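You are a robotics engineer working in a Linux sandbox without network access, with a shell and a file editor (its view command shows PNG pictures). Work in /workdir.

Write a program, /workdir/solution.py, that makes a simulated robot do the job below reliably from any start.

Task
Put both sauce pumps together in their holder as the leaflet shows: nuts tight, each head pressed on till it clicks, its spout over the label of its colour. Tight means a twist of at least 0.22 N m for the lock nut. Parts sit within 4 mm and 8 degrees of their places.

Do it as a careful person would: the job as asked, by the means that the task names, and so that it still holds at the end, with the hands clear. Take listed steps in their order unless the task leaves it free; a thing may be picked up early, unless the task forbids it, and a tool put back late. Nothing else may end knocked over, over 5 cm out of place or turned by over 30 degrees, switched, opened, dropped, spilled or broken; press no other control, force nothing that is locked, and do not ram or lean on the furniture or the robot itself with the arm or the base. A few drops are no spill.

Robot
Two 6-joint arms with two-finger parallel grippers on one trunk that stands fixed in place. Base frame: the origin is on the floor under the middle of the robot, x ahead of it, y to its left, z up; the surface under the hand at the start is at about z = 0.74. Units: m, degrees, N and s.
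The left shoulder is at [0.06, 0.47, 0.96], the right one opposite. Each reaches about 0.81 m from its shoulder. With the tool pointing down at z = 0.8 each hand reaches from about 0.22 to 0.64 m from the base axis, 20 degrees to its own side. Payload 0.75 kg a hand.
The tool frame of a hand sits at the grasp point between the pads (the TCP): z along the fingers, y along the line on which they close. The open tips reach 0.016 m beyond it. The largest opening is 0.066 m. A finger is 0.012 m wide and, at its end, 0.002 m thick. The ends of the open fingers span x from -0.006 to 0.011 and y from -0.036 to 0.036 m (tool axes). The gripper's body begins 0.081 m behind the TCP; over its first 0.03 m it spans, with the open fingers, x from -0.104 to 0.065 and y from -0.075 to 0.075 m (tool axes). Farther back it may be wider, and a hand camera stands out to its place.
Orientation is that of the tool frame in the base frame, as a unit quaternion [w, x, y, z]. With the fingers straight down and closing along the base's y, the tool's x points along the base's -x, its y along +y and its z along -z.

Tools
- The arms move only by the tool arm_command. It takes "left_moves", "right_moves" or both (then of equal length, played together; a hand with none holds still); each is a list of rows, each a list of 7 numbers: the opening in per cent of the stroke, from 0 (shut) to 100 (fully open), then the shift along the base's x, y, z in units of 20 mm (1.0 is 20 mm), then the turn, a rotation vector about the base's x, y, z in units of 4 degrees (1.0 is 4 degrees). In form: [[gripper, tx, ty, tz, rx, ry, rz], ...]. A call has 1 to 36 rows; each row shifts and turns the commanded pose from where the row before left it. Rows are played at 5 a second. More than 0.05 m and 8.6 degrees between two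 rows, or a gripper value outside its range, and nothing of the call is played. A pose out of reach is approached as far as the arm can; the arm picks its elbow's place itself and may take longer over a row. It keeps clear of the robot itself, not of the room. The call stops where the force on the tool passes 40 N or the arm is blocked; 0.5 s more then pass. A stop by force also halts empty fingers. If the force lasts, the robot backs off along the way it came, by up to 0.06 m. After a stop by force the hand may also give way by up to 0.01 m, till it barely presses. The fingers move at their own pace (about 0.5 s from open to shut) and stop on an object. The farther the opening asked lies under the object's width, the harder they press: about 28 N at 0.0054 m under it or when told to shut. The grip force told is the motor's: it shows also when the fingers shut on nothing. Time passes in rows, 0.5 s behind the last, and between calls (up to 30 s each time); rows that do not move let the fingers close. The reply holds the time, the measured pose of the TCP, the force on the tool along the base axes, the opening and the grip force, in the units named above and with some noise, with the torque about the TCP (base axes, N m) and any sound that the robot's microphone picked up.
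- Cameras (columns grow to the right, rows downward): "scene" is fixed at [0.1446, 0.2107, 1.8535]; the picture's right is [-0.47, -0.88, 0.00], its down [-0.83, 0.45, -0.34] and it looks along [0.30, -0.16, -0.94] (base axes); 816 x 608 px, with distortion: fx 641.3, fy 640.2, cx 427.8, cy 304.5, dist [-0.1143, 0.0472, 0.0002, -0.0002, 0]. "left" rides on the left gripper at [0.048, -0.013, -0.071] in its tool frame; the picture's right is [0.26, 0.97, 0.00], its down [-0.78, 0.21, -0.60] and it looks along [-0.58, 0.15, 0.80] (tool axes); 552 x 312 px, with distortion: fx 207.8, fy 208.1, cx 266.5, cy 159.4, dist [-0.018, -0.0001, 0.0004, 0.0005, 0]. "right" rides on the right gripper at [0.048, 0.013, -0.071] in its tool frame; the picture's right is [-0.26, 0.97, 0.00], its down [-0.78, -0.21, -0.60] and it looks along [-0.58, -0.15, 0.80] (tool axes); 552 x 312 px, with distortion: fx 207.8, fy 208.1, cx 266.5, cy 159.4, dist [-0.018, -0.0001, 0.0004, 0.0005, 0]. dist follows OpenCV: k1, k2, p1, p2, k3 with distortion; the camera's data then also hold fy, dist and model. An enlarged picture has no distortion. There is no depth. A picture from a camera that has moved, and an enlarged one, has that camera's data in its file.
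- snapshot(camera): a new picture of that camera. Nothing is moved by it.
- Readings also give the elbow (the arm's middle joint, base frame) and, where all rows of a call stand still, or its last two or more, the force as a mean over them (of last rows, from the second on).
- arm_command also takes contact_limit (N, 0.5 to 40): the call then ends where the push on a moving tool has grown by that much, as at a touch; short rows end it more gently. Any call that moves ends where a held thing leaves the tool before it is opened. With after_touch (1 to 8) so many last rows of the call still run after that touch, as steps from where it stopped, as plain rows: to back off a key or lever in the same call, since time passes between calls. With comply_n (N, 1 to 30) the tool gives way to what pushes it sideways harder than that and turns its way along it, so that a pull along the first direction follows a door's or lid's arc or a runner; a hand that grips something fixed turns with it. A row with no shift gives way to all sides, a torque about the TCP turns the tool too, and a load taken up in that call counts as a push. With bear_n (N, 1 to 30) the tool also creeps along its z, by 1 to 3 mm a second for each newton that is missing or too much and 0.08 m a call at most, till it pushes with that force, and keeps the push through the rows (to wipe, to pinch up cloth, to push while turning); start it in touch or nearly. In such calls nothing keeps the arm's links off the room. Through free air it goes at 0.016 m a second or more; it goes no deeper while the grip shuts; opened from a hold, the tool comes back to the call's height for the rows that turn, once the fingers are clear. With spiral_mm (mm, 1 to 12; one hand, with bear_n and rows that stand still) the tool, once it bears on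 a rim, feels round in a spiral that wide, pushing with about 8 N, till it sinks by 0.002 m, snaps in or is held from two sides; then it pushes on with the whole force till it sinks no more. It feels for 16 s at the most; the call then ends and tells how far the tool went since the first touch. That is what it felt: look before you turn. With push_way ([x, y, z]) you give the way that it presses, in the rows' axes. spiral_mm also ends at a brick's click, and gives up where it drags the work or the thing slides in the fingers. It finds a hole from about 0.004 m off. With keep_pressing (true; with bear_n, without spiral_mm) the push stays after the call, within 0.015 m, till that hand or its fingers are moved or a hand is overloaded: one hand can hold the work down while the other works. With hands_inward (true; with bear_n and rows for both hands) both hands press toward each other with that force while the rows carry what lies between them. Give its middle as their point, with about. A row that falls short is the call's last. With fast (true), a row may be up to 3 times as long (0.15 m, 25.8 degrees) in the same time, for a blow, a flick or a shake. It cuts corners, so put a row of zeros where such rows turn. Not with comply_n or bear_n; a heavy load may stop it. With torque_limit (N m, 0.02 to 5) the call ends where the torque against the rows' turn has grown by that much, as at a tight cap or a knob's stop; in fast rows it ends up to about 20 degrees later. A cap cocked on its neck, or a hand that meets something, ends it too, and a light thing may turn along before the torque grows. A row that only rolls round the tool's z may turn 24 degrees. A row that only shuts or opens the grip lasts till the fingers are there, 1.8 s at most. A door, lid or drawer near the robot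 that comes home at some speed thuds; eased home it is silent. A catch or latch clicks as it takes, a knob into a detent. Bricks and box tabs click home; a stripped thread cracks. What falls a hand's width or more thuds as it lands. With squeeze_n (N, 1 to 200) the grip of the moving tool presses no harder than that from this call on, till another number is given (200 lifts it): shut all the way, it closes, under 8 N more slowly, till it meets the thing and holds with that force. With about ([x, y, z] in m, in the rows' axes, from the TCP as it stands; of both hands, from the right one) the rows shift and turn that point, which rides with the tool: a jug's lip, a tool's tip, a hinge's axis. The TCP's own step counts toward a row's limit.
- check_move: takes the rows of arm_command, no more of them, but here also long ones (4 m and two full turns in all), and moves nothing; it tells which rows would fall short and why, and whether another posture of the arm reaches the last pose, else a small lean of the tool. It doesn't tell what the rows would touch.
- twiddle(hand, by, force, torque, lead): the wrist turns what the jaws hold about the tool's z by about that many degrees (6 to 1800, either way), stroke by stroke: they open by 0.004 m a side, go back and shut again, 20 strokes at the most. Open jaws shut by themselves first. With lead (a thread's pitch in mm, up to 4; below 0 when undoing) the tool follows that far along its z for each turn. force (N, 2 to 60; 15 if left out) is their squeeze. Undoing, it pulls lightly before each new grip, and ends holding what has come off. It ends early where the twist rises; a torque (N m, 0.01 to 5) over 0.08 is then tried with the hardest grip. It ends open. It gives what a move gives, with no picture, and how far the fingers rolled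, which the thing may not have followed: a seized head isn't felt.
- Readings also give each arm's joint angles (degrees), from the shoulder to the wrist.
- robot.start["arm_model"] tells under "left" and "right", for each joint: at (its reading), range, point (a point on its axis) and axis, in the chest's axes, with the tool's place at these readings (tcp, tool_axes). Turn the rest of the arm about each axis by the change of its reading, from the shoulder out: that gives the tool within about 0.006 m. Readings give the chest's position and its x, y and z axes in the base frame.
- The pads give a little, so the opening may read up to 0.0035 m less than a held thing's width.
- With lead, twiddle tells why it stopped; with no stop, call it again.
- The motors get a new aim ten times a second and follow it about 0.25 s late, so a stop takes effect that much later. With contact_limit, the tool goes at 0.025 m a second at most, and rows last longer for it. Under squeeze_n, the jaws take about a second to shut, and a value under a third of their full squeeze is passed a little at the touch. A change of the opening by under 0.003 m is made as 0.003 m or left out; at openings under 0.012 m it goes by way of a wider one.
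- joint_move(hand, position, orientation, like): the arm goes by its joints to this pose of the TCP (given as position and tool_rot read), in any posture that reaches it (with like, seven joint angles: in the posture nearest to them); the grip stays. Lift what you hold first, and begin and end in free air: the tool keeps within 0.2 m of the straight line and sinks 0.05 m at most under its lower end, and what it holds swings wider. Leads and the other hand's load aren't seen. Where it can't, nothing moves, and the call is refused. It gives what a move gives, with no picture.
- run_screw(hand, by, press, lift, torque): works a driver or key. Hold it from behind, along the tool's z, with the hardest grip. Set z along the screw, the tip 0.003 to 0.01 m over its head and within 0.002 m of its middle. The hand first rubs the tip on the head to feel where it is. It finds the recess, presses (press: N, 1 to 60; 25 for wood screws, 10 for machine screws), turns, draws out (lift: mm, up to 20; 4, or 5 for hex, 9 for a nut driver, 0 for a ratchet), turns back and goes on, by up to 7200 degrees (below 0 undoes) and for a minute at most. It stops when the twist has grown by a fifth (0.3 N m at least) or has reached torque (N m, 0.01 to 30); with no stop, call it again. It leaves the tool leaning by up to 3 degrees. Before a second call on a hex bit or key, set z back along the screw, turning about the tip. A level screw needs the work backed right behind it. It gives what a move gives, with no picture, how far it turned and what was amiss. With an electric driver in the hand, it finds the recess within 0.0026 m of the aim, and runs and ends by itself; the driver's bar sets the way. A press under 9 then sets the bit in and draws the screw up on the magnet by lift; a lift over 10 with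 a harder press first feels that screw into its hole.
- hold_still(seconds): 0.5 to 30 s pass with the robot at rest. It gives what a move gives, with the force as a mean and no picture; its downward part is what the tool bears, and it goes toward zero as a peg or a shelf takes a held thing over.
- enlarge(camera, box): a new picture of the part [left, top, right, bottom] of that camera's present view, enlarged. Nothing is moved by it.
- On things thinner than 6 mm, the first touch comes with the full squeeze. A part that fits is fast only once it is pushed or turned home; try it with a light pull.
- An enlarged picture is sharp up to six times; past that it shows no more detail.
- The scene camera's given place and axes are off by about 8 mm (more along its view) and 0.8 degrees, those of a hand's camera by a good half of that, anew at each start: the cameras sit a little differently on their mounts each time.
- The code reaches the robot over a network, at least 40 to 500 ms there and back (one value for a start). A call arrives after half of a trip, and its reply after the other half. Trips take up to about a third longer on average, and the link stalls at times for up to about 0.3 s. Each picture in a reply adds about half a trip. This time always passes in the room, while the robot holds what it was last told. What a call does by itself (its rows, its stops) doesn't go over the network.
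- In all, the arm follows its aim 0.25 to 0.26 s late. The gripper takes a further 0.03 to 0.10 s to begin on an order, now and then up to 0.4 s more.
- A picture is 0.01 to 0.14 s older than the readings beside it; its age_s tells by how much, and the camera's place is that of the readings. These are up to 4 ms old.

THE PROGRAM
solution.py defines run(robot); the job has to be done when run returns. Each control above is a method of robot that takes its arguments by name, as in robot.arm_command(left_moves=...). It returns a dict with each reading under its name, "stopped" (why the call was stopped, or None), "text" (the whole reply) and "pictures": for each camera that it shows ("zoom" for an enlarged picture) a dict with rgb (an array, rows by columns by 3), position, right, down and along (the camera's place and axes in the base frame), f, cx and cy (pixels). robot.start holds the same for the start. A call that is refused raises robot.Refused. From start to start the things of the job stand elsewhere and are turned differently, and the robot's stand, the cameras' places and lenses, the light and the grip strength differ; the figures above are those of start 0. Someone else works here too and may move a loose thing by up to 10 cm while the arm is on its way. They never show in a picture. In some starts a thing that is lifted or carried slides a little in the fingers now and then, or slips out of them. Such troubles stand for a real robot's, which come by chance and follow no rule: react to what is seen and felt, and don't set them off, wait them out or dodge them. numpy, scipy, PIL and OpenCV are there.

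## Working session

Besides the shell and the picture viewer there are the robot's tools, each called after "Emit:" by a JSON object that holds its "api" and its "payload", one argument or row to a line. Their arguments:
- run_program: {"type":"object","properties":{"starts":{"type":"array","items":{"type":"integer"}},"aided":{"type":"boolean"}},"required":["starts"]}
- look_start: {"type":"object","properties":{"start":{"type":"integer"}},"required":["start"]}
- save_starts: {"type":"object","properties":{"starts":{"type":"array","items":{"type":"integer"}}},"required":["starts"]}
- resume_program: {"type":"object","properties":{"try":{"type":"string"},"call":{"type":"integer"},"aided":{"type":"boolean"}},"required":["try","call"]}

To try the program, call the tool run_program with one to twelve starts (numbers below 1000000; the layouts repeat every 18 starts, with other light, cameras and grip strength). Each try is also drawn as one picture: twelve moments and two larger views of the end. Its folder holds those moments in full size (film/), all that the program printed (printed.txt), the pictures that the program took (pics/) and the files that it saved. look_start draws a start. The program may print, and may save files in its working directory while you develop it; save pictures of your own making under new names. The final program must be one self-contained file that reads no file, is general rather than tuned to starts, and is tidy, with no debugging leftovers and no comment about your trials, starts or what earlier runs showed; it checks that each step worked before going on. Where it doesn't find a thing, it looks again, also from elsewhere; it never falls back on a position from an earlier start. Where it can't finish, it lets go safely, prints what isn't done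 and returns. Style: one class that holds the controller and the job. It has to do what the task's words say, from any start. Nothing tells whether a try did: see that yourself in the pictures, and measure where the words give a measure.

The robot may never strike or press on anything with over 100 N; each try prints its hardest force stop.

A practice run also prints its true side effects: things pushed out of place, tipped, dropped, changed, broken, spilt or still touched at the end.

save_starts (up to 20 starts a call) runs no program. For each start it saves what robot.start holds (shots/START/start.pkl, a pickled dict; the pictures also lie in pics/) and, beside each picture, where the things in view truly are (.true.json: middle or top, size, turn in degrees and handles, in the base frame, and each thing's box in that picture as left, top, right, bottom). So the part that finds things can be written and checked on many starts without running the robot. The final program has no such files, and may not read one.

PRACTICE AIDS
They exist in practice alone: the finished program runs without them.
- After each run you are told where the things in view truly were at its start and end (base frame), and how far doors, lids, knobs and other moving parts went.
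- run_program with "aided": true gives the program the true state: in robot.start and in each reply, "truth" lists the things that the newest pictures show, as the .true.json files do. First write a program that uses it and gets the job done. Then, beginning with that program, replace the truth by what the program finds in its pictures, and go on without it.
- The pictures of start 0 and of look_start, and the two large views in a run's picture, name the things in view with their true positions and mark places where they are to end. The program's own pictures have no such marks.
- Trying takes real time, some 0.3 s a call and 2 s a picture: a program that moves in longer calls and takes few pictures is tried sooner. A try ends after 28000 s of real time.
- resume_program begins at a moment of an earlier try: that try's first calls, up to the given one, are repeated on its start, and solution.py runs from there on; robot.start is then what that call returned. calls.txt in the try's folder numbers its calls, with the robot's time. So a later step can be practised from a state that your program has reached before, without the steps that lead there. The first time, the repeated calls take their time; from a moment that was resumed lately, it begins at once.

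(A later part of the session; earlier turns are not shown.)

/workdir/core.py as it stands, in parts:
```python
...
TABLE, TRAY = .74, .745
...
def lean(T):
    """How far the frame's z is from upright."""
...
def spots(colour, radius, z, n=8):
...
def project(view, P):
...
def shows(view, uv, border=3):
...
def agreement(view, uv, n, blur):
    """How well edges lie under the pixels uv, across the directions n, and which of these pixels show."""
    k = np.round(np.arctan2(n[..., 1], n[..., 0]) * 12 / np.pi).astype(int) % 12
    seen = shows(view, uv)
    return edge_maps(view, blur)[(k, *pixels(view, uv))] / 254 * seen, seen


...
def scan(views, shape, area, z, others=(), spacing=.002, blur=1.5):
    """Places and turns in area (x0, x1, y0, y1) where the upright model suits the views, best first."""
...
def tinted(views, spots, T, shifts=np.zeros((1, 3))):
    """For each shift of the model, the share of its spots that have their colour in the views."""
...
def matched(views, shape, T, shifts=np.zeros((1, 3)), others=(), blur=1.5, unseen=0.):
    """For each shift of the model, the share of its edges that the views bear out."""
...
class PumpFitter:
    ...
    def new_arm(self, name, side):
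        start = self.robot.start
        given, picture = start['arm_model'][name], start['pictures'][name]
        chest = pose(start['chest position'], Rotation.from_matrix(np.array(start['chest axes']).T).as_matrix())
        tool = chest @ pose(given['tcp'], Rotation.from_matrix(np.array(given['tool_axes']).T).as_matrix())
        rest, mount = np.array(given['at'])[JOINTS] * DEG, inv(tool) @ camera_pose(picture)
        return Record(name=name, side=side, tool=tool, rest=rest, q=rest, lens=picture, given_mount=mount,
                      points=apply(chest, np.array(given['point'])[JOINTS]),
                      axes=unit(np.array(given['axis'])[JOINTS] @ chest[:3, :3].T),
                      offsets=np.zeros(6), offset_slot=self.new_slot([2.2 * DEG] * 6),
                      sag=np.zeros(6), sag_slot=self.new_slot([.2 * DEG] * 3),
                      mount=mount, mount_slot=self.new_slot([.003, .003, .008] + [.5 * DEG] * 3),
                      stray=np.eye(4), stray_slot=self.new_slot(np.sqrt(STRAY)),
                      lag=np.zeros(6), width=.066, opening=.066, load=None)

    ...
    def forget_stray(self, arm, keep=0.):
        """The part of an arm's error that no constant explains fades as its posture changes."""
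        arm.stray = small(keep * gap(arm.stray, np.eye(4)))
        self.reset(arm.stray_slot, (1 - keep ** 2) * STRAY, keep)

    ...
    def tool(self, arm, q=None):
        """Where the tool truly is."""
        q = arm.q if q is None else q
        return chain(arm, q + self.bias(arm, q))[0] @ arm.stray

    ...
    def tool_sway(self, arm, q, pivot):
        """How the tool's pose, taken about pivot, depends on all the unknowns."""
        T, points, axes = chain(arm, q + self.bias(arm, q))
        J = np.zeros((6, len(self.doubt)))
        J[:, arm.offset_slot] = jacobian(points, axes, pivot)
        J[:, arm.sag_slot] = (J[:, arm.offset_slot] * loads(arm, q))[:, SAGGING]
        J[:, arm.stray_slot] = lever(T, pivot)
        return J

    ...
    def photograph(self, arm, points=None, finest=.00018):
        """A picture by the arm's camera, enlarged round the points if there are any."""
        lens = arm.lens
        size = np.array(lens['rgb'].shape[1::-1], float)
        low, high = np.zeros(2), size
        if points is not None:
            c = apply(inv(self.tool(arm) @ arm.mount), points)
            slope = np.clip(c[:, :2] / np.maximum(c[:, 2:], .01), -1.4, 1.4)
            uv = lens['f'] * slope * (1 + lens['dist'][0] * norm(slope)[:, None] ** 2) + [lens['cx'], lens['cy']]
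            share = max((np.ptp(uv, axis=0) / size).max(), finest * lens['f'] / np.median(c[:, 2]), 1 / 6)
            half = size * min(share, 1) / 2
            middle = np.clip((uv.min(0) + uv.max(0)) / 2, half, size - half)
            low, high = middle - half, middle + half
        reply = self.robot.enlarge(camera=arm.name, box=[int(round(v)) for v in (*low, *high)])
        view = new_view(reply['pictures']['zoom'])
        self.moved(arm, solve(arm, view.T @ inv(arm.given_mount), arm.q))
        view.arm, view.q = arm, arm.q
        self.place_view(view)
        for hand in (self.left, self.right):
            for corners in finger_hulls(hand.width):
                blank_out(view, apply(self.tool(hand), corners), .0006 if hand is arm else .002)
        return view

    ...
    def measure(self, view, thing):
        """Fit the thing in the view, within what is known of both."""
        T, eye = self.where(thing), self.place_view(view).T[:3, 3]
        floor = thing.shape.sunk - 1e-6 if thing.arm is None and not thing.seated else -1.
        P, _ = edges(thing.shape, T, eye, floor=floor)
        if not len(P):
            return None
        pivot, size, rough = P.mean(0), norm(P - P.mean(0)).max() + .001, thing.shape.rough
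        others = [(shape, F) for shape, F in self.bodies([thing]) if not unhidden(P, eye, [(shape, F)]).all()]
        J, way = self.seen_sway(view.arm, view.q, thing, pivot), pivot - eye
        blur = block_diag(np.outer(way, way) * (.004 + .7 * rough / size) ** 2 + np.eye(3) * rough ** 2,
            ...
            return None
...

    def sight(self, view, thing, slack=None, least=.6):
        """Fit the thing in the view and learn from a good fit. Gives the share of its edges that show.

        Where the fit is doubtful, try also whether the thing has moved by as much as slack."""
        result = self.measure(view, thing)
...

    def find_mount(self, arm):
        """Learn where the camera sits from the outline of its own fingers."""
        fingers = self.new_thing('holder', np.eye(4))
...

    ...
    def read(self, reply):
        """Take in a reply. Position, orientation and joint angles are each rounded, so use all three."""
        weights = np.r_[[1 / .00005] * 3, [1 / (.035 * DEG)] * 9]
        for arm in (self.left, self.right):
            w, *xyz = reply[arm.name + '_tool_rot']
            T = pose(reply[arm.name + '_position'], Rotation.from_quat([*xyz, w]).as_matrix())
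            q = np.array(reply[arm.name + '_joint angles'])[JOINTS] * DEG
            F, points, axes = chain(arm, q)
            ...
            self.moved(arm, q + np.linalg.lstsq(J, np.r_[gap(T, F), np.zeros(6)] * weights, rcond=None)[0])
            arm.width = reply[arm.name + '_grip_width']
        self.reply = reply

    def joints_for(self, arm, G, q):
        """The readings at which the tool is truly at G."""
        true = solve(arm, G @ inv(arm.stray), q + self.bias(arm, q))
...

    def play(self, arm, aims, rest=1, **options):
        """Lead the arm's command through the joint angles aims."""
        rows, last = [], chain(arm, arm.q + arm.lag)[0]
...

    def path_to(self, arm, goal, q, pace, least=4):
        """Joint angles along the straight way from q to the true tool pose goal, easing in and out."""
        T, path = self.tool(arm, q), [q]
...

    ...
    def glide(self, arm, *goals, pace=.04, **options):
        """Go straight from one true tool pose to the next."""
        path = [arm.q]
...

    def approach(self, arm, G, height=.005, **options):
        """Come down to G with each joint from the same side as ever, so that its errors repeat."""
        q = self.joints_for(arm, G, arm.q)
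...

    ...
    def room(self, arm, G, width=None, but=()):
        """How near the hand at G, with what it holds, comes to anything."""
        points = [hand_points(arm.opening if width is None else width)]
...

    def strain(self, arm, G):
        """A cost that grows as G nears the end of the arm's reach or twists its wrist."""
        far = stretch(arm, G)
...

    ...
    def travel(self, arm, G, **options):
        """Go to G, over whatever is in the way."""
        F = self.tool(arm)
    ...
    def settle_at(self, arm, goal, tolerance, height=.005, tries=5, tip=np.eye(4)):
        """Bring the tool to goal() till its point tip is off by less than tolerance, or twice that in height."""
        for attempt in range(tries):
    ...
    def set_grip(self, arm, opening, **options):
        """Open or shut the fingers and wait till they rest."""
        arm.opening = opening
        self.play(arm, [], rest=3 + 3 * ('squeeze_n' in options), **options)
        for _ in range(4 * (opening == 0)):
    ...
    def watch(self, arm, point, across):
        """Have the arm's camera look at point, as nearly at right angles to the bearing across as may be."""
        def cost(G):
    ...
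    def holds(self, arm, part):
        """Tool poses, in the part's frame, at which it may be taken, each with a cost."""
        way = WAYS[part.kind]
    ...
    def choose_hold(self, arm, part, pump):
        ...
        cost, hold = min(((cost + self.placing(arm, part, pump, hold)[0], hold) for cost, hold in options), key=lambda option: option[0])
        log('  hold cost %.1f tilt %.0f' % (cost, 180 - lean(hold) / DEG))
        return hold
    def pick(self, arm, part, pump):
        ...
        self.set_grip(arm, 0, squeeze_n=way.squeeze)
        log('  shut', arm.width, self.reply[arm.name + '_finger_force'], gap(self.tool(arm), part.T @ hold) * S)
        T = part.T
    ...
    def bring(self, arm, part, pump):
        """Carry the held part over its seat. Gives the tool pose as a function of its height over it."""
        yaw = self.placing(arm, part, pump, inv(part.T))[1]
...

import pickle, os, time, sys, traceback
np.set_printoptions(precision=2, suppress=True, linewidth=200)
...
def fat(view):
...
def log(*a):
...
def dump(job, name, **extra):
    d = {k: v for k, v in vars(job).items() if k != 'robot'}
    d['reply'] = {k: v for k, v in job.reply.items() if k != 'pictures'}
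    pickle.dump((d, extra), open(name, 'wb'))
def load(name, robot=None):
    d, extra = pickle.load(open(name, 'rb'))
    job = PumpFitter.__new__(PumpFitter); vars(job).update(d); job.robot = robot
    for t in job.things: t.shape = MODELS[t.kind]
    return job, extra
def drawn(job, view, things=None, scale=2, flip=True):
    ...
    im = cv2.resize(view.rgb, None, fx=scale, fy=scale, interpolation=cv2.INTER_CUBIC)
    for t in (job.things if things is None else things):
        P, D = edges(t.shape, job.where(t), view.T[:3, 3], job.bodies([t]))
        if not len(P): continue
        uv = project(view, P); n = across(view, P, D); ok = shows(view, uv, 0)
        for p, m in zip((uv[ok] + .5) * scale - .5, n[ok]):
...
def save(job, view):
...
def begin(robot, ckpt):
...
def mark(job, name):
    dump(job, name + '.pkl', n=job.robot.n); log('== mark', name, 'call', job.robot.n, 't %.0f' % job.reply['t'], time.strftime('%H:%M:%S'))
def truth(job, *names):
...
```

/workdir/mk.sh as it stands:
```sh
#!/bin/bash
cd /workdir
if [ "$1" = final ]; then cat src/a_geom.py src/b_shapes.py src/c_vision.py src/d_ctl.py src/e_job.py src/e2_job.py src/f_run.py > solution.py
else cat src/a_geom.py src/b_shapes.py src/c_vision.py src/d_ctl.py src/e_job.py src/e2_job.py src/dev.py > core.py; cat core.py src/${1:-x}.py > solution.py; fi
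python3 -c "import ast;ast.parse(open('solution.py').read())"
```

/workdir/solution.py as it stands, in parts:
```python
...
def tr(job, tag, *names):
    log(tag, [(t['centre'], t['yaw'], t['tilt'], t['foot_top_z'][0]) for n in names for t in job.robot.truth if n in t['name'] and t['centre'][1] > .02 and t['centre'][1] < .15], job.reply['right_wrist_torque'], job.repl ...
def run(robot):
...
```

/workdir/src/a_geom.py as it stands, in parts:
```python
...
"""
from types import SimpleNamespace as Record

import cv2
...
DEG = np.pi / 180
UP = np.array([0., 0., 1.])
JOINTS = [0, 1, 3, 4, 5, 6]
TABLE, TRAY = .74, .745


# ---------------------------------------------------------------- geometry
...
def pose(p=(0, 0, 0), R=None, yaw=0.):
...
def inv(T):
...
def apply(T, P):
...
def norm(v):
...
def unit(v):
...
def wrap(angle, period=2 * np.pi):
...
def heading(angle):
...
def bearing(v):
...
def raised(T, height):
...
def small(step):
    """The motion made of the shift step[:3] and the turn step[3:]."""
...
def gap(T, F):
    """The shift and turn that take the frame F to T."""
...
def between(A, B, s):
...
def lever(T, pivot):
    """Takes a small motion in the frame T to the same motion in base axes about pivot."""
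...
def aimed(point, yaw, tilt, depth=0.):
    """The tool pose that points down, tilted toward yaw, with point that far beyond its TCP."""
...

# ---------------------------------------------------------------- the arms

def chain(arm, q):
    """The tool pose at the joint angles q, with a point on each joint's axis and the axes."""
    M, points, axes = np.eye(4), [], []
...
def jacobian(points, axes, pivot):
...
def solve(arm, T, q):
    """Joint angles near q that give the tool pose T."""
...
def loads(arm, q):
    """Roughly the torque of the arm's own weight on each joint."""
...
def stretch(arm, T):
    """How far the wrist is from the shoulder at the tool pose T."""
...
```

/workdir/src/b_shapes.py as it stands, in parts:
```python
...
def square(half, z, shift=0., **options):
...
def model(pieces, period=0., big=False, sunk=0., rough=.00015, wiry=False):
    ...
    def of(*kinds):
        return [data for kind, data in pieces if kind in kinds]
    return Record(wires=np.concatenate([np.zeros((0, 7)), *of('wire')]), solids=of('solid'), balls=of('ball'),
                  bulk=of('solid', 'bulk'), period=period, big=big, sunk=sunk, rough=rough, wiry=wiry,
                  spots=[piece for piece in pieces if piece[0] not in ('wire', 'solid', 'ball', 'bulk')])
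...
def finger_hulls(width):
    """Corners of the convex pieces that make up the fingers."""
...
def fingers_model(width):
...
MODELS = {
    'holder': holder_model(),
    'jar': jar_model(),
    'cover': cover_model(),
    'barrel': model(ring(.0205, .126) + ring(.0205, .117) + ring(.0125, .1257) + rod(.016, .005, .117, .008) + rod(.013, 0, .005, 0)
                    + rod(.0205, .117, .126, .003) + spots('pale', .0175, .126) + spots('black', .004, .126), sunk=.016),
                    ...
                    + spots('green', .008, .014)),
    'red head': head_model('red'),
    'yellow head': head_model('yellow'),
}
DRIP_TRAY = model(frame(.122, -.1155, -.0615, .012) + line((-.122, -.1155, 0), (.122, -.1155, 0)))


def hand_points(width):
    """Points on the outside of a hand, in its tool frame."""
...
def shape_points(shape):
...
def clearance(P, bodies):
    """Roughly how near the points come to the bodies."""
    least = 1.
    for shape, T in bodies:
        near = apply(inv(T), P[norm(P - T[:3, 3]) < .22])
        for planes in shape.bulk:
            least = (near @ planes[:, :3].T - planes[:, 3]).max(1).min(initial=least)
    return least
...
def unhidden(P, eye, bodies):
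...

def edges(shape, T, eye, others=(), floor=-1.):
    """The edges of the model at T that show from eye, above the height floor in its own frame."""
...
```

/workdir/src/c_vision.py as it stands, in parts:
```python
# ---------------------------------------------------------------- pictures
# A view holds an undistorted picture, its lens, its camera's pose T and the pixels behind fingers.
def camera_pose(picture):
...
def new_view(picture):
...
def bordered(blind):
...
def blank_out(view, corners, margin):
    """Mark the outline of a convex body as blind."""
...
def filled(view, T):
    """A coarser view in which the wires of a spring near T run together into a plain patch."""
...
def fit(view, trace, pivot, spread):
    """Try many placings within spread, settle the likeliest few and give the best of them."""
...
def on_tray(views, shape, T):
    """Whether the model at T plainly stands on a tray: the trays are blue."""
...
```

```bash
cd /workdir && cat > src/d_ctl.py <<'EOF'
# ---------------------------------------------------------------- how each part is handled

def way(guide, mouth, release, bed, rest, height, depth, gape, widths, play, tilts=(25, 20, 30, 35, 40),
        squeeze=200, grasp=.0012, fit=.001):
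    """A part meets its guide at the height mouth, is let go at release and ends at rest on its bed.

    It is gripped at its own height, depth beyond the TCP, and then parts the fingers by widths.
    Once in place it has some play: across, up, in tilt and in spin."""
    return Record(guide=guide, mouth=mouth, travel=mouth - release, bed=bed, rest=rest, height=height, depth=depth,
                  gape=gape, widths=widths, play=np.array(play) * [.001, .001, DEG, DEG], tilts=np.array(tilts) * DEG,
                  squeeze=squeeze, grasp=grasp, fit=fit)


HEAD = way('plunger', .1, .089, 'plunger', .088, .019, .012, .056, (.031, .041), (.6, 1.5, 2.5, 4), (30, 25, 35, 40), fit=.0007)
WAYS = {
    'jar': way('holder', .095, .012, 'holder', .012, .102, .004, .02, (.0008, .006), (1.1, .2, .15, 1.2),
               (20, 10, 30, 40, 50), grasp=.0015, fit=.0015),
    'cover': way('jar', .11, .099, 'jar', .101, .023, .01, .06, (.036, .044), (.8, .2, .15, 1)),
    'barrel': way('cover', .031, -.08, 'cover', -.086, .1215, .008, .056, (.036, .043), (.5, .3, .2, 0),
                  (25, 20, 30, 35, 40, 45)),
    'ball': way('barrel', .126, .126, 'barrel', .003, .008, .0155, .03, (.011, .0175), (.5, .5, 0, 0), (0,),
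                squeeze=10, grasp=.0006, fit=.0015),
    'spring': way('barrel', .126, .098, 'barrel', .028, .05, .008, .04, (.018, .027), (.5, .5, .3, 0), squeeze=10),
    'plunger': way('barrel', .126, .09, 'barrel', .088, .06, .006, .026, (.006, .012), (.3, 1, 1, 0)),
    'nut': way('plunger', .079, .022, 'cover', .0295, .016, .01, .066, (.046, .054), (.5, .7, .4, 0), fit=.0007),
    'collar': way('plunger', .1, .048, 'plunger', .043, .009, .0145, .04, (.017, .024), (.4, .7, .7, 0),
                  grasp=.0008, fit=.0007),
    'red head': HEAD,
    'yellow head': HEAD,
}
STEPS = ('jar', 'cover', 'barrel', 'ball', 'spring', 'plunger', 'nut', 'collar', 'head')
PITCH, NUT_TIGHT, TWIST = .003, .0205, .32

# How far a thing may unexpectedly have moved: across, up, in tilt and in spin.
SLIDE = (.003, .005, 4 * DEG, 3 * DEG)
STILL = (.0005, .0005, 1 * DEG, .5 * DEG)
NUDGE = (.002, .0005, .3 * DEG, 2 * DEG)
STUCK = (.002, .006, 2.5 * DEG, 3 * DEG)

REACH = .598
STRAY = np.square([.0015] * 3 + [.3 * DEG] * 3)
SAGGING = [1, 2, 4]
BAND = np.array([.22, .75, .65, .22, .3, .3]) * DEG
FINEST_STEP = np.array([.015, .03, .05, .08, .06, .15]) * DEG
STIFFNESS = np.array([43, 265, 227, 10.4, 37, 10.4])
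PAD, FINGERTIP = np.array([.002, 0, 0]), np.array([.0068, 0, .0183])
WORKTOP = (.22, .72, -.62, .62)
SURVEY = ((.28, .36, 1.03, 0, 5), (.42, .38, 1.03, -5, 10), (.44, .30, 1.01, 20, 28), (.40, .16, 1.03, 25, 12),
          (.36, .10, 1.02, 55, 18), (.27, .16, 1.02, 60, 5), (.36, .20, 1.02, -45, 8))


# ---------------------------------------------------------------- the controller and the job

class PumpFitter:
    """Sees, moves and does the job. A step that goes wrong raises RuntimeError and is tried again."""

    def __init__(self, robot):
        self.robot = robot
        self.doubt = np.zeros((0, 0))
        self.things, self.pumps, self.done, self.sounds = [], [], [], ''
        self.arms = self.left, self.right = self.new_arm('left', 1), self.new_arm('right', -1)
        self.read(robot.start)

    # ------------------------------------------------------------ what is known, and how well

    def new_slot(self, sigmas):
        first = len(self.doubt)
        self.doubt = block_diag(self.doubt, np.diag(np.square(sigmas)))
        return np.arange(first, len(self.doubt))

    def new_arm(self, name, side):
        start = self.robot.start
        given, picture = start['arm_model'][name], start['pictures'][name]
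        chest = pose(start['chest position'], Rotation.from_matrix(np.array(start['chest axes']).T).as_matrix())
        tool = chest @ pose(given['tcp'], Rotation.from_matrix(np.array(given['tool_axes']).T).as_matrix())
        rest, mount = np.array(given['at'])[JOINTS] * DEG, inv(tool) @ camera_pose(picture)
        return Record(kind='arm', name=name, side=side, tool=tool, rest=rest, q=rest, lens=picture, given_mount=mount,
                      points=apply(chest, np.array(given['point'])[JOINTS]),
                      axes=unit(np.array(given['axis'])[JOINTS] @ chest[:3, :3].T),
                      offsets=np.zeros(6), offset_slot=self.new_slot([2.2 * DEG] * 6),
                      sag=np.zeros(6), sag_slot=self.new_slot([.2 * DEG] * 3),
                      mount=mount, mount_slot=self.new_slot([.003, .003, .008] + [.5 * DEG] * 3),
                      stray=np.eye(4), stray_slot=self.new_slot(np.sqrt(STRAY)),
                      lag=np.zeros(6), width=.066, opening=.066, load=None)

    def new_thing(self, kind, shape=None):
        """A thing's pose T is taken in the frame of what it is on: an arm, another thing or None for the base."""
        thing = Record(kind=kind, shape=shape or MODELS[kind], T=np.eye(4), on=None, slot=self.new_slot([0] * 6),
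                       lost=True, home=None)
        self.things.append(thing)
        return thing

    def reset(self, slot, variances, keep=0.):
        self.doubt[slot] *= keep
        self.doubt[:, slot] *= keep
        self.doubt[slot, slot] += variances

    def suppose(self, thing, T, slack, on=None):
        """Take the thing to be at T, give or take slack, whatever was known of it."""
        thing.T, thing.on, thing.lost = inv(self.where(on)) @ T, on, False
        self.loosen(thing, slack, 0.)

    def loosen(self, thing, slack, keep=1.):
        across, up, tilt, spin = slack
        self.reset(thing.slot, np.square([across, across, up, tilt, tilt, spin * bool(thing.shape.period)]), keep)

    def jostle(self, pump, keep=.6):
        """The holder may have been nudged, and the parts in it may have moved within their play."""
        self.loosen(self.holder, (.0007, .0001, .03 * DEG, .3 * DEG))
        for part in pump.parts.values():
            if part.home is not None:
                if 'head' in part.kind:
                    part.home = pose(part.home[:3, 3], yaw=bearing(part.T[:, 0]))
                part.T = between(part.home, part.T, keep)
                self.loosen(part, np.sqrt(1 - keep ** 2) * WAYS[part.kind].play, keep)

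    def forget_stray(self, arm, keep=0.):
        """The part of an arm's error that no constant explains fades as its posture changes."""
        arm.stray = small(keep * gap(arm.stray, np.eye(4)))
        self.reset(arm.stray_slot, (1 - keep ** 2) * STRAY, keep)

    def remember(self):
        return self.doubt.copy(), [(item, dict(vars(item))) for item in (*self.arms, *self.things)]

    def recall(self, memory):
        self.doubt = memory[0].copy()
        for item, state in memory[1]:
            vars(item).update(state)

    def correct(self, change):
        for arm in self.arms:
            arm.offsets = arm.offsets + change[arm.offset_slot]
            arm.sag = arm.sag + change[arm.sag_slot] @ np.eye(6)[SAGGING]
            arm.mount = arm.mount @ small(change[arm.mount_slot])
            arm.stray = arm.stray @ small(change[arm.stray_slot])
        for thing in self.things:
            thing.T = thing.T @ small(change[thing.slot])

    def bias(self, arm, q):
        return arm.offsets + arm.sag * loads(arm, q)

    def tool(self, arm, q=None):
        """Where the tool truly is."""
        q = arm.q if q is None else q
        return chain(arm, q + self.bias(arm, q))[0] @ arm.stray

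    def where(self, item):
        if item is None:
            return np.eye(4)
        return self.tool(item) if item.kind == 'arm' else self.where(item.on) @ item.T

    def tool_sway(self, arm, q, pivot):
        """How the tool's pose, taken about pivot, depends on all the unknowns."""
        T, points, axes = chain(arm, q + self.bias(arm, q))
        J = np.zeros((6, len(self.doubt)))
        J[:, arm.offset_slot] = jacobian(points, axes, pivot)
        J[:, arm.sag_slot] = (J[:, arm.offset_slot] * loads(arm, q))[:, SAGGING]
        J[:, arm.stray_slot] = lever(T, pivot)
        return J

    def seen_sway(self, view, thing, pivot):
        """The same for a thing's pose as the view shows it."""
        J = -self.tool_sway(view.arm, view.q, pivot)
        J[:, view.arm.mount_slot] = -lever(view.T, pivot)
        while thing is not None and thing.kind != 'arm':
            J[:, thing.slot] = lever(self.where(thing), pivot)
            thing = thing.on
        return J if thing is None else J + self.tool_sway(thing, thing.q, pivot)

    # ------------------------------------------------------------ seeing

    def other(self, arm):
        return self.left if arm is self.right else self.right

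    def photograph(self, arm, points=None, finest=.00018):
        """A picture by the arm's camera, enlarged round the points if there are any."""
        lens = arm.lens
        size = np.array(lens['rgb'].shape[1::-1], float)
        low, high = np.zeros(2), size
        if points is not None:
            c = apply(inv(self.tool(arm) @ arm.mount), points)
            slope = np.clip(c[:, :2] / np.maximum(c[:, 2:], .01), -1.4, 1.4)
            uv = lens['f'] * slope * (1 + lens['dist'][0] * norm(slope)[:, None] ** 2) + [lens['cx'], lens['cy']]
            share = max((np.ptp(uv, axis=0) / size).max(), finest * lens['f'] / max(np.median(c[:, 2]), .01), 1 / 6)
            half = size * min(share, 1) / 2
            middle = np.clip((uv.min(0) + uv.max(0)) / 2, half, size - half)
            low, high = middle - half, middle + half
        reply = self.robot.enlarge(camera=arm.name, box=[int(round(v)) for v in (*low, *high)])
        view = new_view(reply['pictures']['zoom'])
        self.moved(arm, solve(arm, view.T @ inv(arm.given_mount), arm.q))
        view.arm, view.q = arm, arm.q
        self.place_view(view)
        for hand in self.arms:
            for corners in finger_hulls(hand.width):
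                blank_out(view, apply(self.tool(hand), corners), .0006 if hand is arm else .002)
        return view

    def place_view(self, view):
        view.T = self.tool(view.arm, view.q) @ view.arm.mount
        return view

    def bodies(self, but=()):
        return [(thing.shape, self.where(thing)) for thing in self.things
                if not thing.lost and all(thing is not other for other in but)]

    def measure(self, view, thing):
        """Fit the thing in the view, within what is known of both."""
        T, eye = self.where(thing), self.place_view(view).T[:3, 3]
        floor = thing.shape.sunk - 1e-6 if thing.on is None else -1.
        P, _ = edges(thing.shape, T, eye, floor=floor)
        if not len(P):
            return None
        others = [(shape, F) for shape, F in self.bodies([thing]) if in_the_way(shape, F, P, eye)]
        P = P[unhidden(P, eye, others)]
        if len(P) < 12:
            return None
        pivot, size, rough = P.mean(0), norm(P - P.mean(0)).max() + .001, thing.shape.rough
        J, ray = self.seen_sway(view, thing, pivot), pivot - eye
        blur = block_diag(np.outer(ray, ray) * (.004 + .7 * rough / size) ** 2 + np.eye(3) * rough ** 2,
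                          np.eye(3) * (rough / size + .001) ** 2)
        before = J @ self.doubt @ J.T + blur
        view = filled(view, T) if thing.shape.wiry else view
        result = fit(view, lambda M: edges(thing.shape, M @ T, eye, others, floor), pivot, before)
        if result is None or result.count < 12 or result.surprise > 5:
            return None
        result.J, result.before, result.merit = J, before, result.support - .006 * result.surprise ** 2
        return result

    def sight(self, view, thing, loose=None, slack=None):
        """Fit the thing in the view and learn from a good fit. Gives the share of its edges that show.

        Where the fit is doubtful, try also whether the thing loose has moved by as much as slack."""
        result = self.measure(view, thing)
        if loose is not None and (result is None or result.merit < .88):
            known = self.doubt.copy()
            self.loosen(loose, slack)
            if thing.on is not view.arm:
                self.reset(view.arm.stray_slot, 2 * STRAY, 1.)
            moved = self.measure(view, thing)
            if moved and moved.count >= 20 and moved.merit > max(result.merit + .05 if result else 0, SEEN):
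                log('      moved', thing.kind, result and (round(float(result.support), 2), round(float(result.surprise), 1)))
                result = moved
            else:
                self.doubt = known
        self.last_fit = result
        if result is None:
            return 0.
        if result.support >= SEEN:
            gain = np.linalg.solve(result.before, result.J @ self.doubt).T
            self.correct(gain @ result.step)
            self.doubt -= gain @ (result.before - result.spread) @ gain.T
        return result.support

    def look(self, arm, things, points=None, slack=None, margin=.012):
        """Take a picture of the things and fit them. Tells of each whether it was seen.

        With slack, the last of them may be that far from where it is thought to be."""
        if points is None:
            points = np.concatenate([self.points_of(thing) for thing in things])
        view = self.view = self.photograph(arm, (points[:, None] + margin * np.r_[np.eye(3), -np.eye(3)]).reshape(-1, 3))
        seen = []
        for thing in things:
            if slack is not None and thing is things[-1]:
                doubt = thing, slack
            elif thing.on is not None and thing.on.kind == 'arm':
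                doubt = thing, SLIDE if thing.on is arm else STILL
            else:
                doubt = thing if thing.on is None else self.holder, NUDGE
            before = self.where(thing)  # log
            seen.append(self.sight(view, thing, *doubt) >= SEEN)
            log_look(self, arm, thing, before)
        save(self, view)
        return seen

    def points_of(self, thing):
        return apply(self.where(thing), shape_points(thing.shape))

    def find_mount(self, arm):
        """Learn where the camera sits from the outline of its own fingers."""
        fingers = self.new_thing('fingers', fingers_model(arm.width))
        fingers.on = arm
        for points in (None, self.points_of(fingers)):
            view = self.photograph(arm, points)
            view.blind = bordered(0 * view.blind)
            level = np.percentile(view.image.max(2), 75)
            view.image = np.minimum(view.image, .5 * level) * 200 / level
            self.sight(view, fingers)
        self.things.pop()

    # ------------------------------------------------------------ moving

    def moved(self, arm, q):
        self.forget_stray(arm, np.exp(-norm((q - arm.q)[:5]) / (50 * DEG)))
        arm.lag, arm.q = arm.lag - (q - arm.q), q

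    def read(self, reply):
        """Take in a reply. Position, orientation and joint angles are each rounded, so use all three."""
        weights = np.r_[[1 / .00005] * 3, [1 / (.035 * DEG)] * 9]
        for arm in self.arms:
            w, *xyz = reply[arm.name + '_tool_rot']
            T = pose(reply[arm.name + '_position'], Rotation.from_quat([*xyz, w]).as_matrix())
            q = np.array(reply[arm.name + '_joint angles'])[JOINTS] * DEG
            F, points, axes = chain(arm, q)
            J = np.r_[jacobian(points, axes, F[:3, 3]), np.eye(6)] * weights[:, None]
            self.moved(arm, q + np.linalg.lstsq(J, np.r_[gap(T, F), np.zeros(6)] * weights, rcond=None)[0])
            arm.width = reply[arm.name + '_grip_width']
        self.stop = reply.get('stopped') or ''
        self.sounds += ' '.join(text for text in reply.get('text', '').splitlines() if text.startswith('heard'))
        log_reply(self, reply)

    def joints_for(self, arm, G, q):
        """The readings at which the tool is truly at G."""
        true = solve(arm, G @ inv(arm.stray), q + self.bias(arm, q))
        return true - self.bias(arm, true - self.bias(arm, q))

    def play(self, arm, aims, rest=1, **options):
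        """Lead the arm's command through the joint angles aims."""
        rows, last = [], chain(arm, arm.q + arm.lag)[0]
        grip = float(np.clip(arm.opening / .066 * 100, 0, 100))
        for q in aims:
            T = chain(arm, q)[0]
            step, last = gap(T, last), T
            n = int(max(norm(step[:3]) / .048, norm(step[3:]) / (8.3 * DEG))) + 1
            rows += [[grip, *(step[:3] / .02 / n).tolist(), *(step[3:] / (4 * DEG) / n).tolist()]] * n
        rows += [[grip, 0, 0, 0, 0, 0, 0]] * rest
        if len(aims):
            arm.lag = aims[-1] - arm.q
        for first in range(0, len(rows), 36):
            self.read(self.robot.arm_command(**{arm.name + '_moves': rows[first:first + 36]}, **options))
            if self.stop:
                arm.lag = np.zeros(6)
                break
        part = arm.load
        if part is not None and arm.width < WAYS[part.kind].widths[0]:
            part.T, part.on, part.lost, arm.load = self.where(part), None, True, None
            raise RuntimeError(f'the {part.kind} slipped out of the fingers')

    def path_to(self, arm, goal, q, pace, least=4):
        """Joint angles along the straight way from q to the true tool pose goal, easing in and out."""
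        T, path = self.tool(arm, q), [q]
        miss = gap(goal, T)
        for s in eased(max(least, int(1.5 * max(norm(miss[:3]), norm(miss[3:]) * .3) / pace) + 1)):
            path.append(self.joints_for(arm, between(T, goal, s), path[-1]))
        return path[1:]

    def follow(self, arm, path, trust=1., resume=2, **options):
        """Take the joints along the path, going on where a held thing has only slid in the fingers.

        A joint moves only when its command leads it by its friction band, so the command is given
        that lead on the way and loses it at the end. What the joints then fall short by is put
        down to the lead, as far as trust says; it has to be 0 where something may be touched."""
        path = np.array([arm.q, *path])
        path = np.where(abs(path - arm.q).max(0) > FINEST_STEP, path, arm.q)
        aims, lead = [], arm.lag
        for before, q in zip(path, path[1:]):
            sense = np.sign(q - before) * (abs(q - before) > 1e-6)
            new = np.where(sense != 0, sense * BAND, lead)
            if norm(new - lead) > DEG and norm(q - before) < 2 * DEG:
                aims.append(before + new)
            lead = new
            aims.append(q + lead)
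        self.play(arm, aims + [q + lead, q + lead, q], rest=0, **options)
        arm.lag = arm.lag * (1 - trust * (abs(path - path[0]).max(0) > 0))
        if 'left the tool' in self.stop and resume:
            self.play(arm, [], rest=2)
            self.follow(arm, path[norm(path - arm.q).argmin():], trust, resume - 1, **options)

    def glide(self, arm, *goals, pace=.04, **options):
        """Go straight from one true tool pose to the next."""
        path = [arm.q]
        for goal in goals:
            path += self.path_to(arm, goal, path[-1], pace)
        self.follow(arm, path[1:], **options)

    def approach(self, arm, G, height=.005, **options):
        """Come down to G with each joint from the same side as ever, so that its errors repeat."""
        q = self.joints_for(arm, G, arm.q)
        high = self.joints_for(arm, raised(G, height), q)
        sense = np.where(abs(q - high) > 10 * DEG * height, np.sign(q - high), 1)
        back = high - sense * .3 * DEG
        high = np.where(sense * (q - high) < 0, q, high)
        path = [arm.q + (back - arm.q) * s for s in (.3, .8, 1)] + [back + (high - back) * s for s in (.5, 1)]
        self.follow(arm, path + [high + (q - high) * s for s in (.35, .7, .9, 1)], **options)

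    def settle_at(self, arm, goal, tolerance, tip=np.eye(4), tries=4):
        """Bring the tool to goal() till its point tip is off by less than tolerance, or twice that in height."""
        for _ in range(tries):
            miss = gap(goal() @ tip, self.tool(arm) @ tip)
            if max(norm(miss[:2]), abs(miss[2]) / 2, norm(miss[3:]) * .05) < tolerance:
                break
            self.approach(arm, goal(), trust=.9 if norm(miss[:3]) > .002 else .6)

    def bear(self, arm, q, force, point):
        """Command the soft joints so far beyond q that the tool, held there, pushes at point with force."""
        _, points, axes = chain(arm, q + self.bias(arm, q))
        first, last = arm.q + arm.lag, q + force @ jacobian(points, axes, point)[:3] / STIFFNESS
        self.play(arm, [first + (last - first) * s for s in eased(3 + int(norm(last - first) / (3 * DEG)))], rest=2)

    def set_grip(self, arm, opening, **options):
        """Open or shut the fingers and wait till they rest."""
        arm.opening = opening
        self.play(arm, [], rest=3 + 3 * (options.get('squeeze_n', 200) < 200), **options)
        for _ in range(4 * (opening == 0)):
            before = arm.width
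            self.play(arm, [])
            if abs(arm.width - before) < .0004:
                break

    # ------------------------------------------------------------ ways through the room

    def radial(self, arm, point):
        return bearing(point - arm.points[1])

    def room(self, arm, G, width=None, bodies=None):
        """How near the hand at G, with what it holds, comes to anything."""
        points = [hand_points(round(arm.opening if width is None else width, 3))]
        if arm.load is not None:
            points.append(apply(arm.load.T, shape_points(arm.load.shape)))
        return clearance(apply(G, np.concatenate(points)), self.bodies([arm.load]) if bodies is None else bodies)

    def strain(self, arm, G):
        """A cost that grows as G nears the end of the arm's reach or twists its wrist."""
        far = stretch(arm, G)
        twist = wrap(facing(G) - self.radial(arm, G[:3, 3]))
        return ((max(far - .56, .25 - far, 0) / .03) ** 2 + 100 * (far > REACH)
                + (twist / (60 * DEG)) ** 2 + (twist / (85 * DEG)) ** 8)

    def within_reach(self, arm, G):
        out = apply(G, [0, 0, -.2]) - arm.points[1]
        return pose(-unit(out * [1, 1, 0]) * 1.1 * max(norm(out) - REACH, 0)) @ G

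    def travel(self, arm, G):
        """Go to G, over whatever is in the way."""
        F, bodies = self.tool(arm), self.bodies([arm.load])
        n = 2 + int(norm(gap(G, F) * [1, 1, 1, .2, .2, .2]) / .02)
        wanted = [(s, min(.025, .02 * n * min(s, 1 - s))) for s in np.arange(1, n) / n]
        ends = [F, G]
        for z in np.arange(min(F[2, 3], G[2, 3]), 1.13, .015):
            ends = [self.within_reach(arm, raised(T, max(z - T[2, 3], 0))) for T in (F, G)]
            if all(self.room(arm, between(*ends, s), bodies=bodies) > least for s, least in wanted):
                break
        self.glide(arm, *[T for T, near in zip(ends, (F, G)) if norm(gap(T, near)) > .002], G)
        if self.stop:
            raise RuntimeError(f'the {arm.name} arm was stopped on its way')

    def rise(self, arm, height, **options):
        self.glide(arm, self.within_reach(arm, raised(self.tool(arm), height)), **options)

    def park(self, arm):
        G = aimed((.33, .40 * arm.side, 1.04), 0, 10 * DEG)
        if norm(gap(G, self.tool(arm))[:3]) > .03:
            self.travel(arm, G)

    def watch(self, arm, point, across):
        """Have the arm's camera look at point, as nearly at right angles to the bearing across as may be."""
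        bodies, options = self.bodies([self.other(arm).load]), []
        for yaw in self.radial(arm, point) + np.arange(-50, 51, 10) * DEG:
            for slope in (15 * DEG, 25 * DEG, 35 * DEG):
                eye = point + .3 * (UP * np.sin(slope) - heading(yaw) * np.cos(slope))
                G = aimed(eye, yaw, 55 * DEG - slope) @ pose(-arm.mount[:3, 3])
                ray = point + UP * .005 + np.outer(np.linspace(.15, .6, 10), eye - point)
                cost = self.strain(arm, G) + 4 * np.cos(yaw - across) ** 2 + slope
                cost += max(.03 - clearance(ray, bodies), 0) / .01 + 100 * (self.room(arm, G, .066, bodies) < .025)
                options.append((cost, G))
        G = best(options)
        if norm(gap(G, self.tool(arm)) * [1, 1, 1, .2, .2, .2]) > .02:
            arm.opening = .066
            self.travel(arm, G)
EOF
python3 - <<'EOF'
s=open('/workdir/src/a_geom.py').read()
s=s.replace("from types import SimpleNamespace as Record\n","from functools import lru_cache\nfrom types import SimpleNamespace as Record\n")
s=s.replace("TABLE, TRAY = .74, .745\n","TABLE, TRAY = .74, .745\nSEEN = .6\n")
s=s.replace('''

# ---------------------------------------------------------------- the arms
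''','''

def facing(G):
    """The yaw of such a tool pose."""
    return bearing(G[:3, 1]) - np.pi / 2


def eased(n):
    """n steps up to 1, short at both ends."""
    s = np.arange(1, n + 1) / n
    return s * s * (3 - 2 * s)


def best(options):
    """Of pairs of a cost and a choice, the cheapest choice."""
    return min(options, key=lambda option: option[0])[1]


# ---------------------------------------------------------------- the arms
''')
open('/workdir/src/a_geom.py','w').write(s)
s=open('/workdir/src/b_shapes.py').read()
s=s.replace("def hand_points(width):","@lru_cache\ndef hand_points(width):")
s=s.replace('''def edges(shape, T''','''def in_the_way(shape, T, P, eye):
    """Whether the model at T hides any of the points."""
    ray = P.mean(0) - eye
    aside = T[:3, 3] - eye - ray * np.clip((T[:3, 3] - eye) @ ray / (ray @ ray), 0, 1)
    return norm(aside) < .3 and not unhidden(P, eye, [(shape, T)]).all()


def edges(shape, T''')
s=s.replace('''        near = apply(inv(T), P[norm(P - T[:3, 3]) < .22])
        for planes in shape.bulk:
''','''        near = apply(inv(T), P[norm(P - T[:3, 3]) < shape.extent + .05])
        for planes in shape.bulk if len(near) else ():
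''').replace('"""Roughly how near the points come to the bodies."""\n    least = 1.','"""Roughly how near the points come to the bodies, up to 0.05."""\n    least = .05')
s=s.replace('''    return Record(wires=np.concatenate([np.zeros((0, 7)), *of('wire')]), solids=of('solid'), balls=of('ball'),
''','''    wires = np.concatenate([np.zeros((0, 7)), *of('wire')])
    return Record(wires=wires, extent=norm(wires[:, :3]).max(initial=.016), solids=of('solid'), balls=of('ball'),
''')
s=s.replace("return norm(aside) < .3 and not","return norm(aside) < shape.extent + norm(P - P.mean(0)).max() and not")
s=s.replace('''DRIP_TRAY =''','''LABELS = {x: np.array([(x + dx, -.062, z) for dx in np.linspace(-.03, .03, 7) for z in (.055, .065, .075)]) for x in (-.06, .06)}
DRIP_TRAY =''')
open('/workdir/src/b_shapes.py','w').write(s)
EOF
```

```text
(no output)
```

```bash
cd /workdir && sed -i "s/'cover', -.086, .1215/'cover', -.0855, .1215/" src/d_ctl.py && cat > src/e_job.py <<'EOF'

    # ------------------------------------------------------------ finding the things

    def survey(self, arms, shift=0.):
        """Pictures of the worktop from many places, all of them shifted by so much."""
        views = []
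        for arm in arms:
            self.park(self.other(arm))
            for x, y, z, yaw, tilt in SURVEY:
                self.travel(arm, aimed((x + shift, (y + shift) * arm.side, z), -(yaw * DEG + 5 * shift) * arm.side, tilt * DEG))
                views.append(self.photograph(arm))
            self.park(arm)
        return views

    def study(self, views, thing):
        """Fit the thing in pictures taken earlier. Gives its supports in those that show it."""
        supports = []
        for view in views:
            if shows(view, project(self.place_view(view), self.points_of(thing))).mean() > .25:
                self.forget_stray(view.arm)
                supports.append(self.sight(view, thing))
                self.forget_stray(view.arm)
        return np.array(supports)

    def find_holder(self, views):
        holder, area = self.holder, (.32, .58, -.11, .15) if self.holder.home is None else (.29, .68, -.2, .19)
        holder.lost = True
        central = sorted(views, key=lambda view: -shows(view, project(view, spots('', .1, .8, 24)[0][1] + (.45, .03, 0))).sum())
        guesses = [(merit, T, view) for view in central[:4] for merit, T in scan([self.place_view(view)], holder.shape, area, TABLE)[:1]]
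        before, options = self.remember(), []
        for _, T, first in sorted(guesses, key=lambda guess: -guess[0]):
            order = sorted(views, key=lambda view: (view.arm is not first.arm, norm(view.q - first.q)))
            for yaw in (0, np.pi):
                self.recall(before)
                self.suppose(holder, T @ pose(yaw=yaw), (.02, .0005, .001, 5 * DEG))
                supports = self.study(order, holder)
                front = matched([self.place_view(view) for view in views], DRIP_TRAY, holder.T, others=self.bodies(), unseen=.4)
                log('holder', supports, front, holder.T[:3, 3] * 1000, bearing(holder.T[:, 0]) / DEG)
                if (supports >= SEEN).sum() >= 2:
                    options.append((-supports.mean() - .7 * front[0], self.remember()))
            if any(cost < -1.15 for cost, _ in options):
                break
        self.recall(best(options) if options else before)

    def find_parts(self, kind, views, area):
        """Look through the views for the lost parts of that kind."""
        lost = [part for part in self.parts[kind] if part.lost]
        shape = MODELS[kind]
        guesses = scan([self.place_view(view) for view in views], shape, area, TRAY - .001, self.bodies()) if lost else []
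        for part in lost:
            before, options = self.remember(), []
            free = [T for _, T in guesses if clearance(apply(T, np.r_[shape_points(shape), [UP * .007]]), self.bodies()) > -.003]
            for T in free[:5]:
                self.recall(before)
                sure = on_tray(views, shape, T)
                self.suppose(part, raised(T, .001 if sure else -.002), (.004, .0004 if sure else .0025, .2 * DEG, 5 * DEG))
                supports = self.study(sorted(views, key=lambda view: norm(view.T[:3, 3] - T[:3, 3])), part)
                colour = tinted([self.place_view(view) for view in views], shape.spots, part.T)[0]
                score = np.sort(supports)[-4:].sum() / np.clip(len(supports), 2, 4) * min(1, colour / .5)
                log(kind, supports, 'colour %.2f score %.2f' % (colour, score), part.T[:3, 3] * 1000, sure)
                if score > SEEN:
                    options.append((-score, self.remember()))
                if score > .85:
                    break
            self.recall(best(options) if options else before)

    def read_labels(self, views):
        """Tell the pumps by their labels. Where these don't show they are as in the leaflet: red on the left."""
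        fronts = [view for view in views if apply(inv(self.holder.T), self.place_view(view).T[:3, 3])[1] < -.1]
        redness = {x: tinted(fronts, [('red', P)], self.holder.T)[0] - tinted(fronts, [('yellow', P)], self.holder.T)[0]
                   for x, P in LABELS.items()}
        log('labels', redness)
        red = .06 if redness[.06] > redness[-.06] + .2 else -.06
        self.pumps = [Record(x=x, colour='red' if x == red else 'yellow', parts={}) for x in LABELS]

    def find_all(self):
        for arm in self.arms:
            self.park(arm)
        for arm in self.arms:
            self.find_mount(arm)
        self.holder = self.new_thing('holder')
        self.parts = {kind: [self.new_thing(kind) for _ in range(1 if 'head' in kind else 2)] for kind in SEARCH_ORDER}
        for shift in SURVEY_SHIFTS:
            views = self.survey(self.arms, shift)
            if self.holder.lost:
                self.find_holder(views)
            for kind in SEARCH_ORDER:
                arm = self.arm_for(kind)
                area = (.26, .65, *sorted((.1 * arm.side, .57 * arm.side)))
                self.find_parts(kind, [view for view in views if view.arm is arm], WORKTOP if shift else area)
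            missing = sorted({thing.kind for thing in self.things if thing.lost})
            if not missing:
                self.holder.home = self.holder.T
                self.read_labels(views)
                return views
        raise RuntimeError('not found: ' + ', '.join(missing))

    def find_again(self, part):
        """Look for a lost part, first round its last place. Tells whether it was found."""
        x, y = part.T[:2, 3]
        near = (x - .13, x + .13, y - .13, y + .13)
        for arms, shift, area in (([self.left if y > 0 else self.right], 0., near), (self.arms, SURVEY_SHIFTS[1], WORKTOP)):
            if part.lost:
                self.find_parts(part.kind, self.survey(arms, shift), area)
        return not part.lost

    def check_holder(self, arm):
        """Have the arm see that the holder is where it is thought to be, or else find it again."""
        self.park(self.other(arm))
        self.watch(arm, self.holder.T[:3, 3] + UP * .1, self.radial(arm, self.holder.T[:3, 3]) + np.pi / 2)
        if self.look(arm, [self.holder], slack=(.008, .0005, .1 * DEG, 4 * DEG))[0]:
            return
        for shift in SURVEY_SHIFTS:
            self.find_holder(self.survey([arm], shift))
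            if not self.holder.lost:
                return
        raise RuntimeError('the holder was not found again')
EOF
cat > src/e2_job.py <<'EOF'

    # ------------------------------------------------------------ bringing the holder within reach

    def overreach(self, T, limit):
        """How far the pockets of the holder at T lie beyond that distance from the shoulders."""
        pockets = apply(T, [(pump.x, 0, 0) for pump in self.pumps])
        return max(0, *(norm((pockets - arm.points[1])[:, :2]).max() - limit for arm in self.arms))

    def shove(self, arm, shift):
        """Move the hand, and the holder with it, by shift with just the force that this takes."""
        start, force, n = self.tool(arm), 4., int(norm(shift) / .012) + 1
        for G in (pose(shift * s / n) @ start for s in range(1, n + 1)):
            while force < 30:
                miss = (G - self.tool(arm))[:3, 3] * [1, 1, 0]
                if miss @ unit(shift) < .005:
                    break
                self.bear(arm, self.joints_for(arm, G, arm.q), force * unit(miss), G[:3, 3])
                force += 1.5 * ((G - self.tool(arm))[:3, 3] @ unit(miss) > max(norm(miss) - .004, .005))
                log('   shove', force, (G - self.tool(arm))[:3, 3] * 1000, self.reply[arm.name + '_force'], arm.width)
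        self.bear(arm, arm.q, np.zeros(3), start[:3, 3])
        return (self.tool(arm) - start)[:3, 3] * [1, 1, 0]

    def holder_moved(self, arm, shift):
        self.suppose(self.holder, pose(shift) @ self.holder.T, (.008, .0003, .03 * DEG, 5 * DEG))
        self.look(arm, [self.holder])
        self.check_holder(self.other(arm))

    def draw_holder_near(self, views):
        """Pull the holder by a wall, no farther than it takes for both arms to reach both pockets."""
        holder = self.holder
        steps = np.arange(-.3, .3, .006)
        grid = np.stack(np.meshgrid(steps, steps, [.006]), -1).reshape(-1, 3) + holder.T[:3, 3]
        trays = grid[tinted([self.place_view(view) for view in views], spots('blue', 0, 0, 1), np.eye(4), grid) > .35]
        taken = np.concatenate([trays, *(self.points_of(thing) for thing in self.things if thing is not holder)])
        steps = np.arange(-.12, .121, .008)
        shifts = np.stack(np.meshgrid(steps, steps, [0.]), -1).reshape(-1, 3)
        for _ in range(2):
            if not self.overreach(holder.T, .692):
                return
            ranked = sorted(shifts, key=lambda shift: norm(shift) + 5 * self.overreach(pose(shift) @ holder.T, .675))
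            least = min(.012, clearance(taken, [(holder.shape, holder.T)]))
            shift = next(shift for shift in ranked if self.points_of(holder)[:, 0].min() + shift[0] > .26 or shift[0] > -.001
                         if all(clearance(taken - s * shift, [(holder.shape, holder.T)]) > least - .001 for s in (.5, 1)))
            options = []
            for arm in self.arms:
                for point, along in WALLS:
                    for yaw, tilt in product((along, along + np.pi), np.array([25, 35, 45]) * DEG):
                        hold = aimed(point, yaw, tilt, .004)
                        G, lever_arm = holder.T @ hold, holder.T[:3, :3] @ point
                        cost = self.strain(arm, raised(G, .03)) + self.strain(arm, pose(shift) @ G) + tilt
                        cost += (np.cross(lever_arm, unit(shift))[2] / .015) ** 2 - 20 * lever_arm @ unit(shift)
                        cost += 100 * (self.room(arm, pose(shift) @ G, .05, self.bodies([holder])) < .015)
                        options.append((cost, (arm, hold)))
            arm, hold = best(options)
            log('drag', shift * 1000, arm.name, hold[:3, 3] * 1000, 'least', least, min(o[0] for o in options))
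            arm.opening = .05
            self.travel(arm, raised(holder.T @ hold, .04))
            self.look(arm, [holder])
            self.glide(arm, raised(holder.T @ hold, .006))
            self.settle_at(arm, lambda: holder.T @ hold, .002)
            self.set_grip(arm, 0, squeeze_n=200)
            made = self.shove(arm, shift) if .01 < arm.width < .03 else np.zeros(3)
            self.set_grip(arm, .05)
            self.rise(arm, .06)
            before = holder.T[:3, 3]
            self.holder_moved(arm, made)
            log('dragged', made * 1000, (holder.T[:3, 3] - before) * 1000, gap(holder.T, holder.home) * S)

    def push_holder_back(self):
        """Push the holder back with both fingertips till it stands near where it stood."""
        holder = self.holder
        for _ in range(3):
            miss = apply(inv(holder.T) @ holder.home, [0, -.014, 0]) + [0, .014, 0]
            if norm(miss) < .038:
                return
            options = []
            for axis, half in ((0, .122), (1, .0615)):
                normal = np.eye(3)[axis] * np.sign(miss[axis])
                for arm, tilt in product(self.arms, np.array([45, 55, 65]) * DEG):
                    touch = aimed(UP * .07 - half * normal, bearing(normal), tilt) @ pose((.002, 0, -.0183))
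                    G, shift = holder.T @ touch, holder.T[:3, :3] @ normal * abs(miss[axis])
                    cost = self.strain(arm, G) + self.strain(arm, pose(shift) @ G) + tilt - 200 * abs(miss[axis])
                    cost += 100 * (self.room(arm, G, .066, self.bodies([holder])) < .012)
                    options.append((cost, (arm, touch, shift)))
            arm, touch, shift = best(options)
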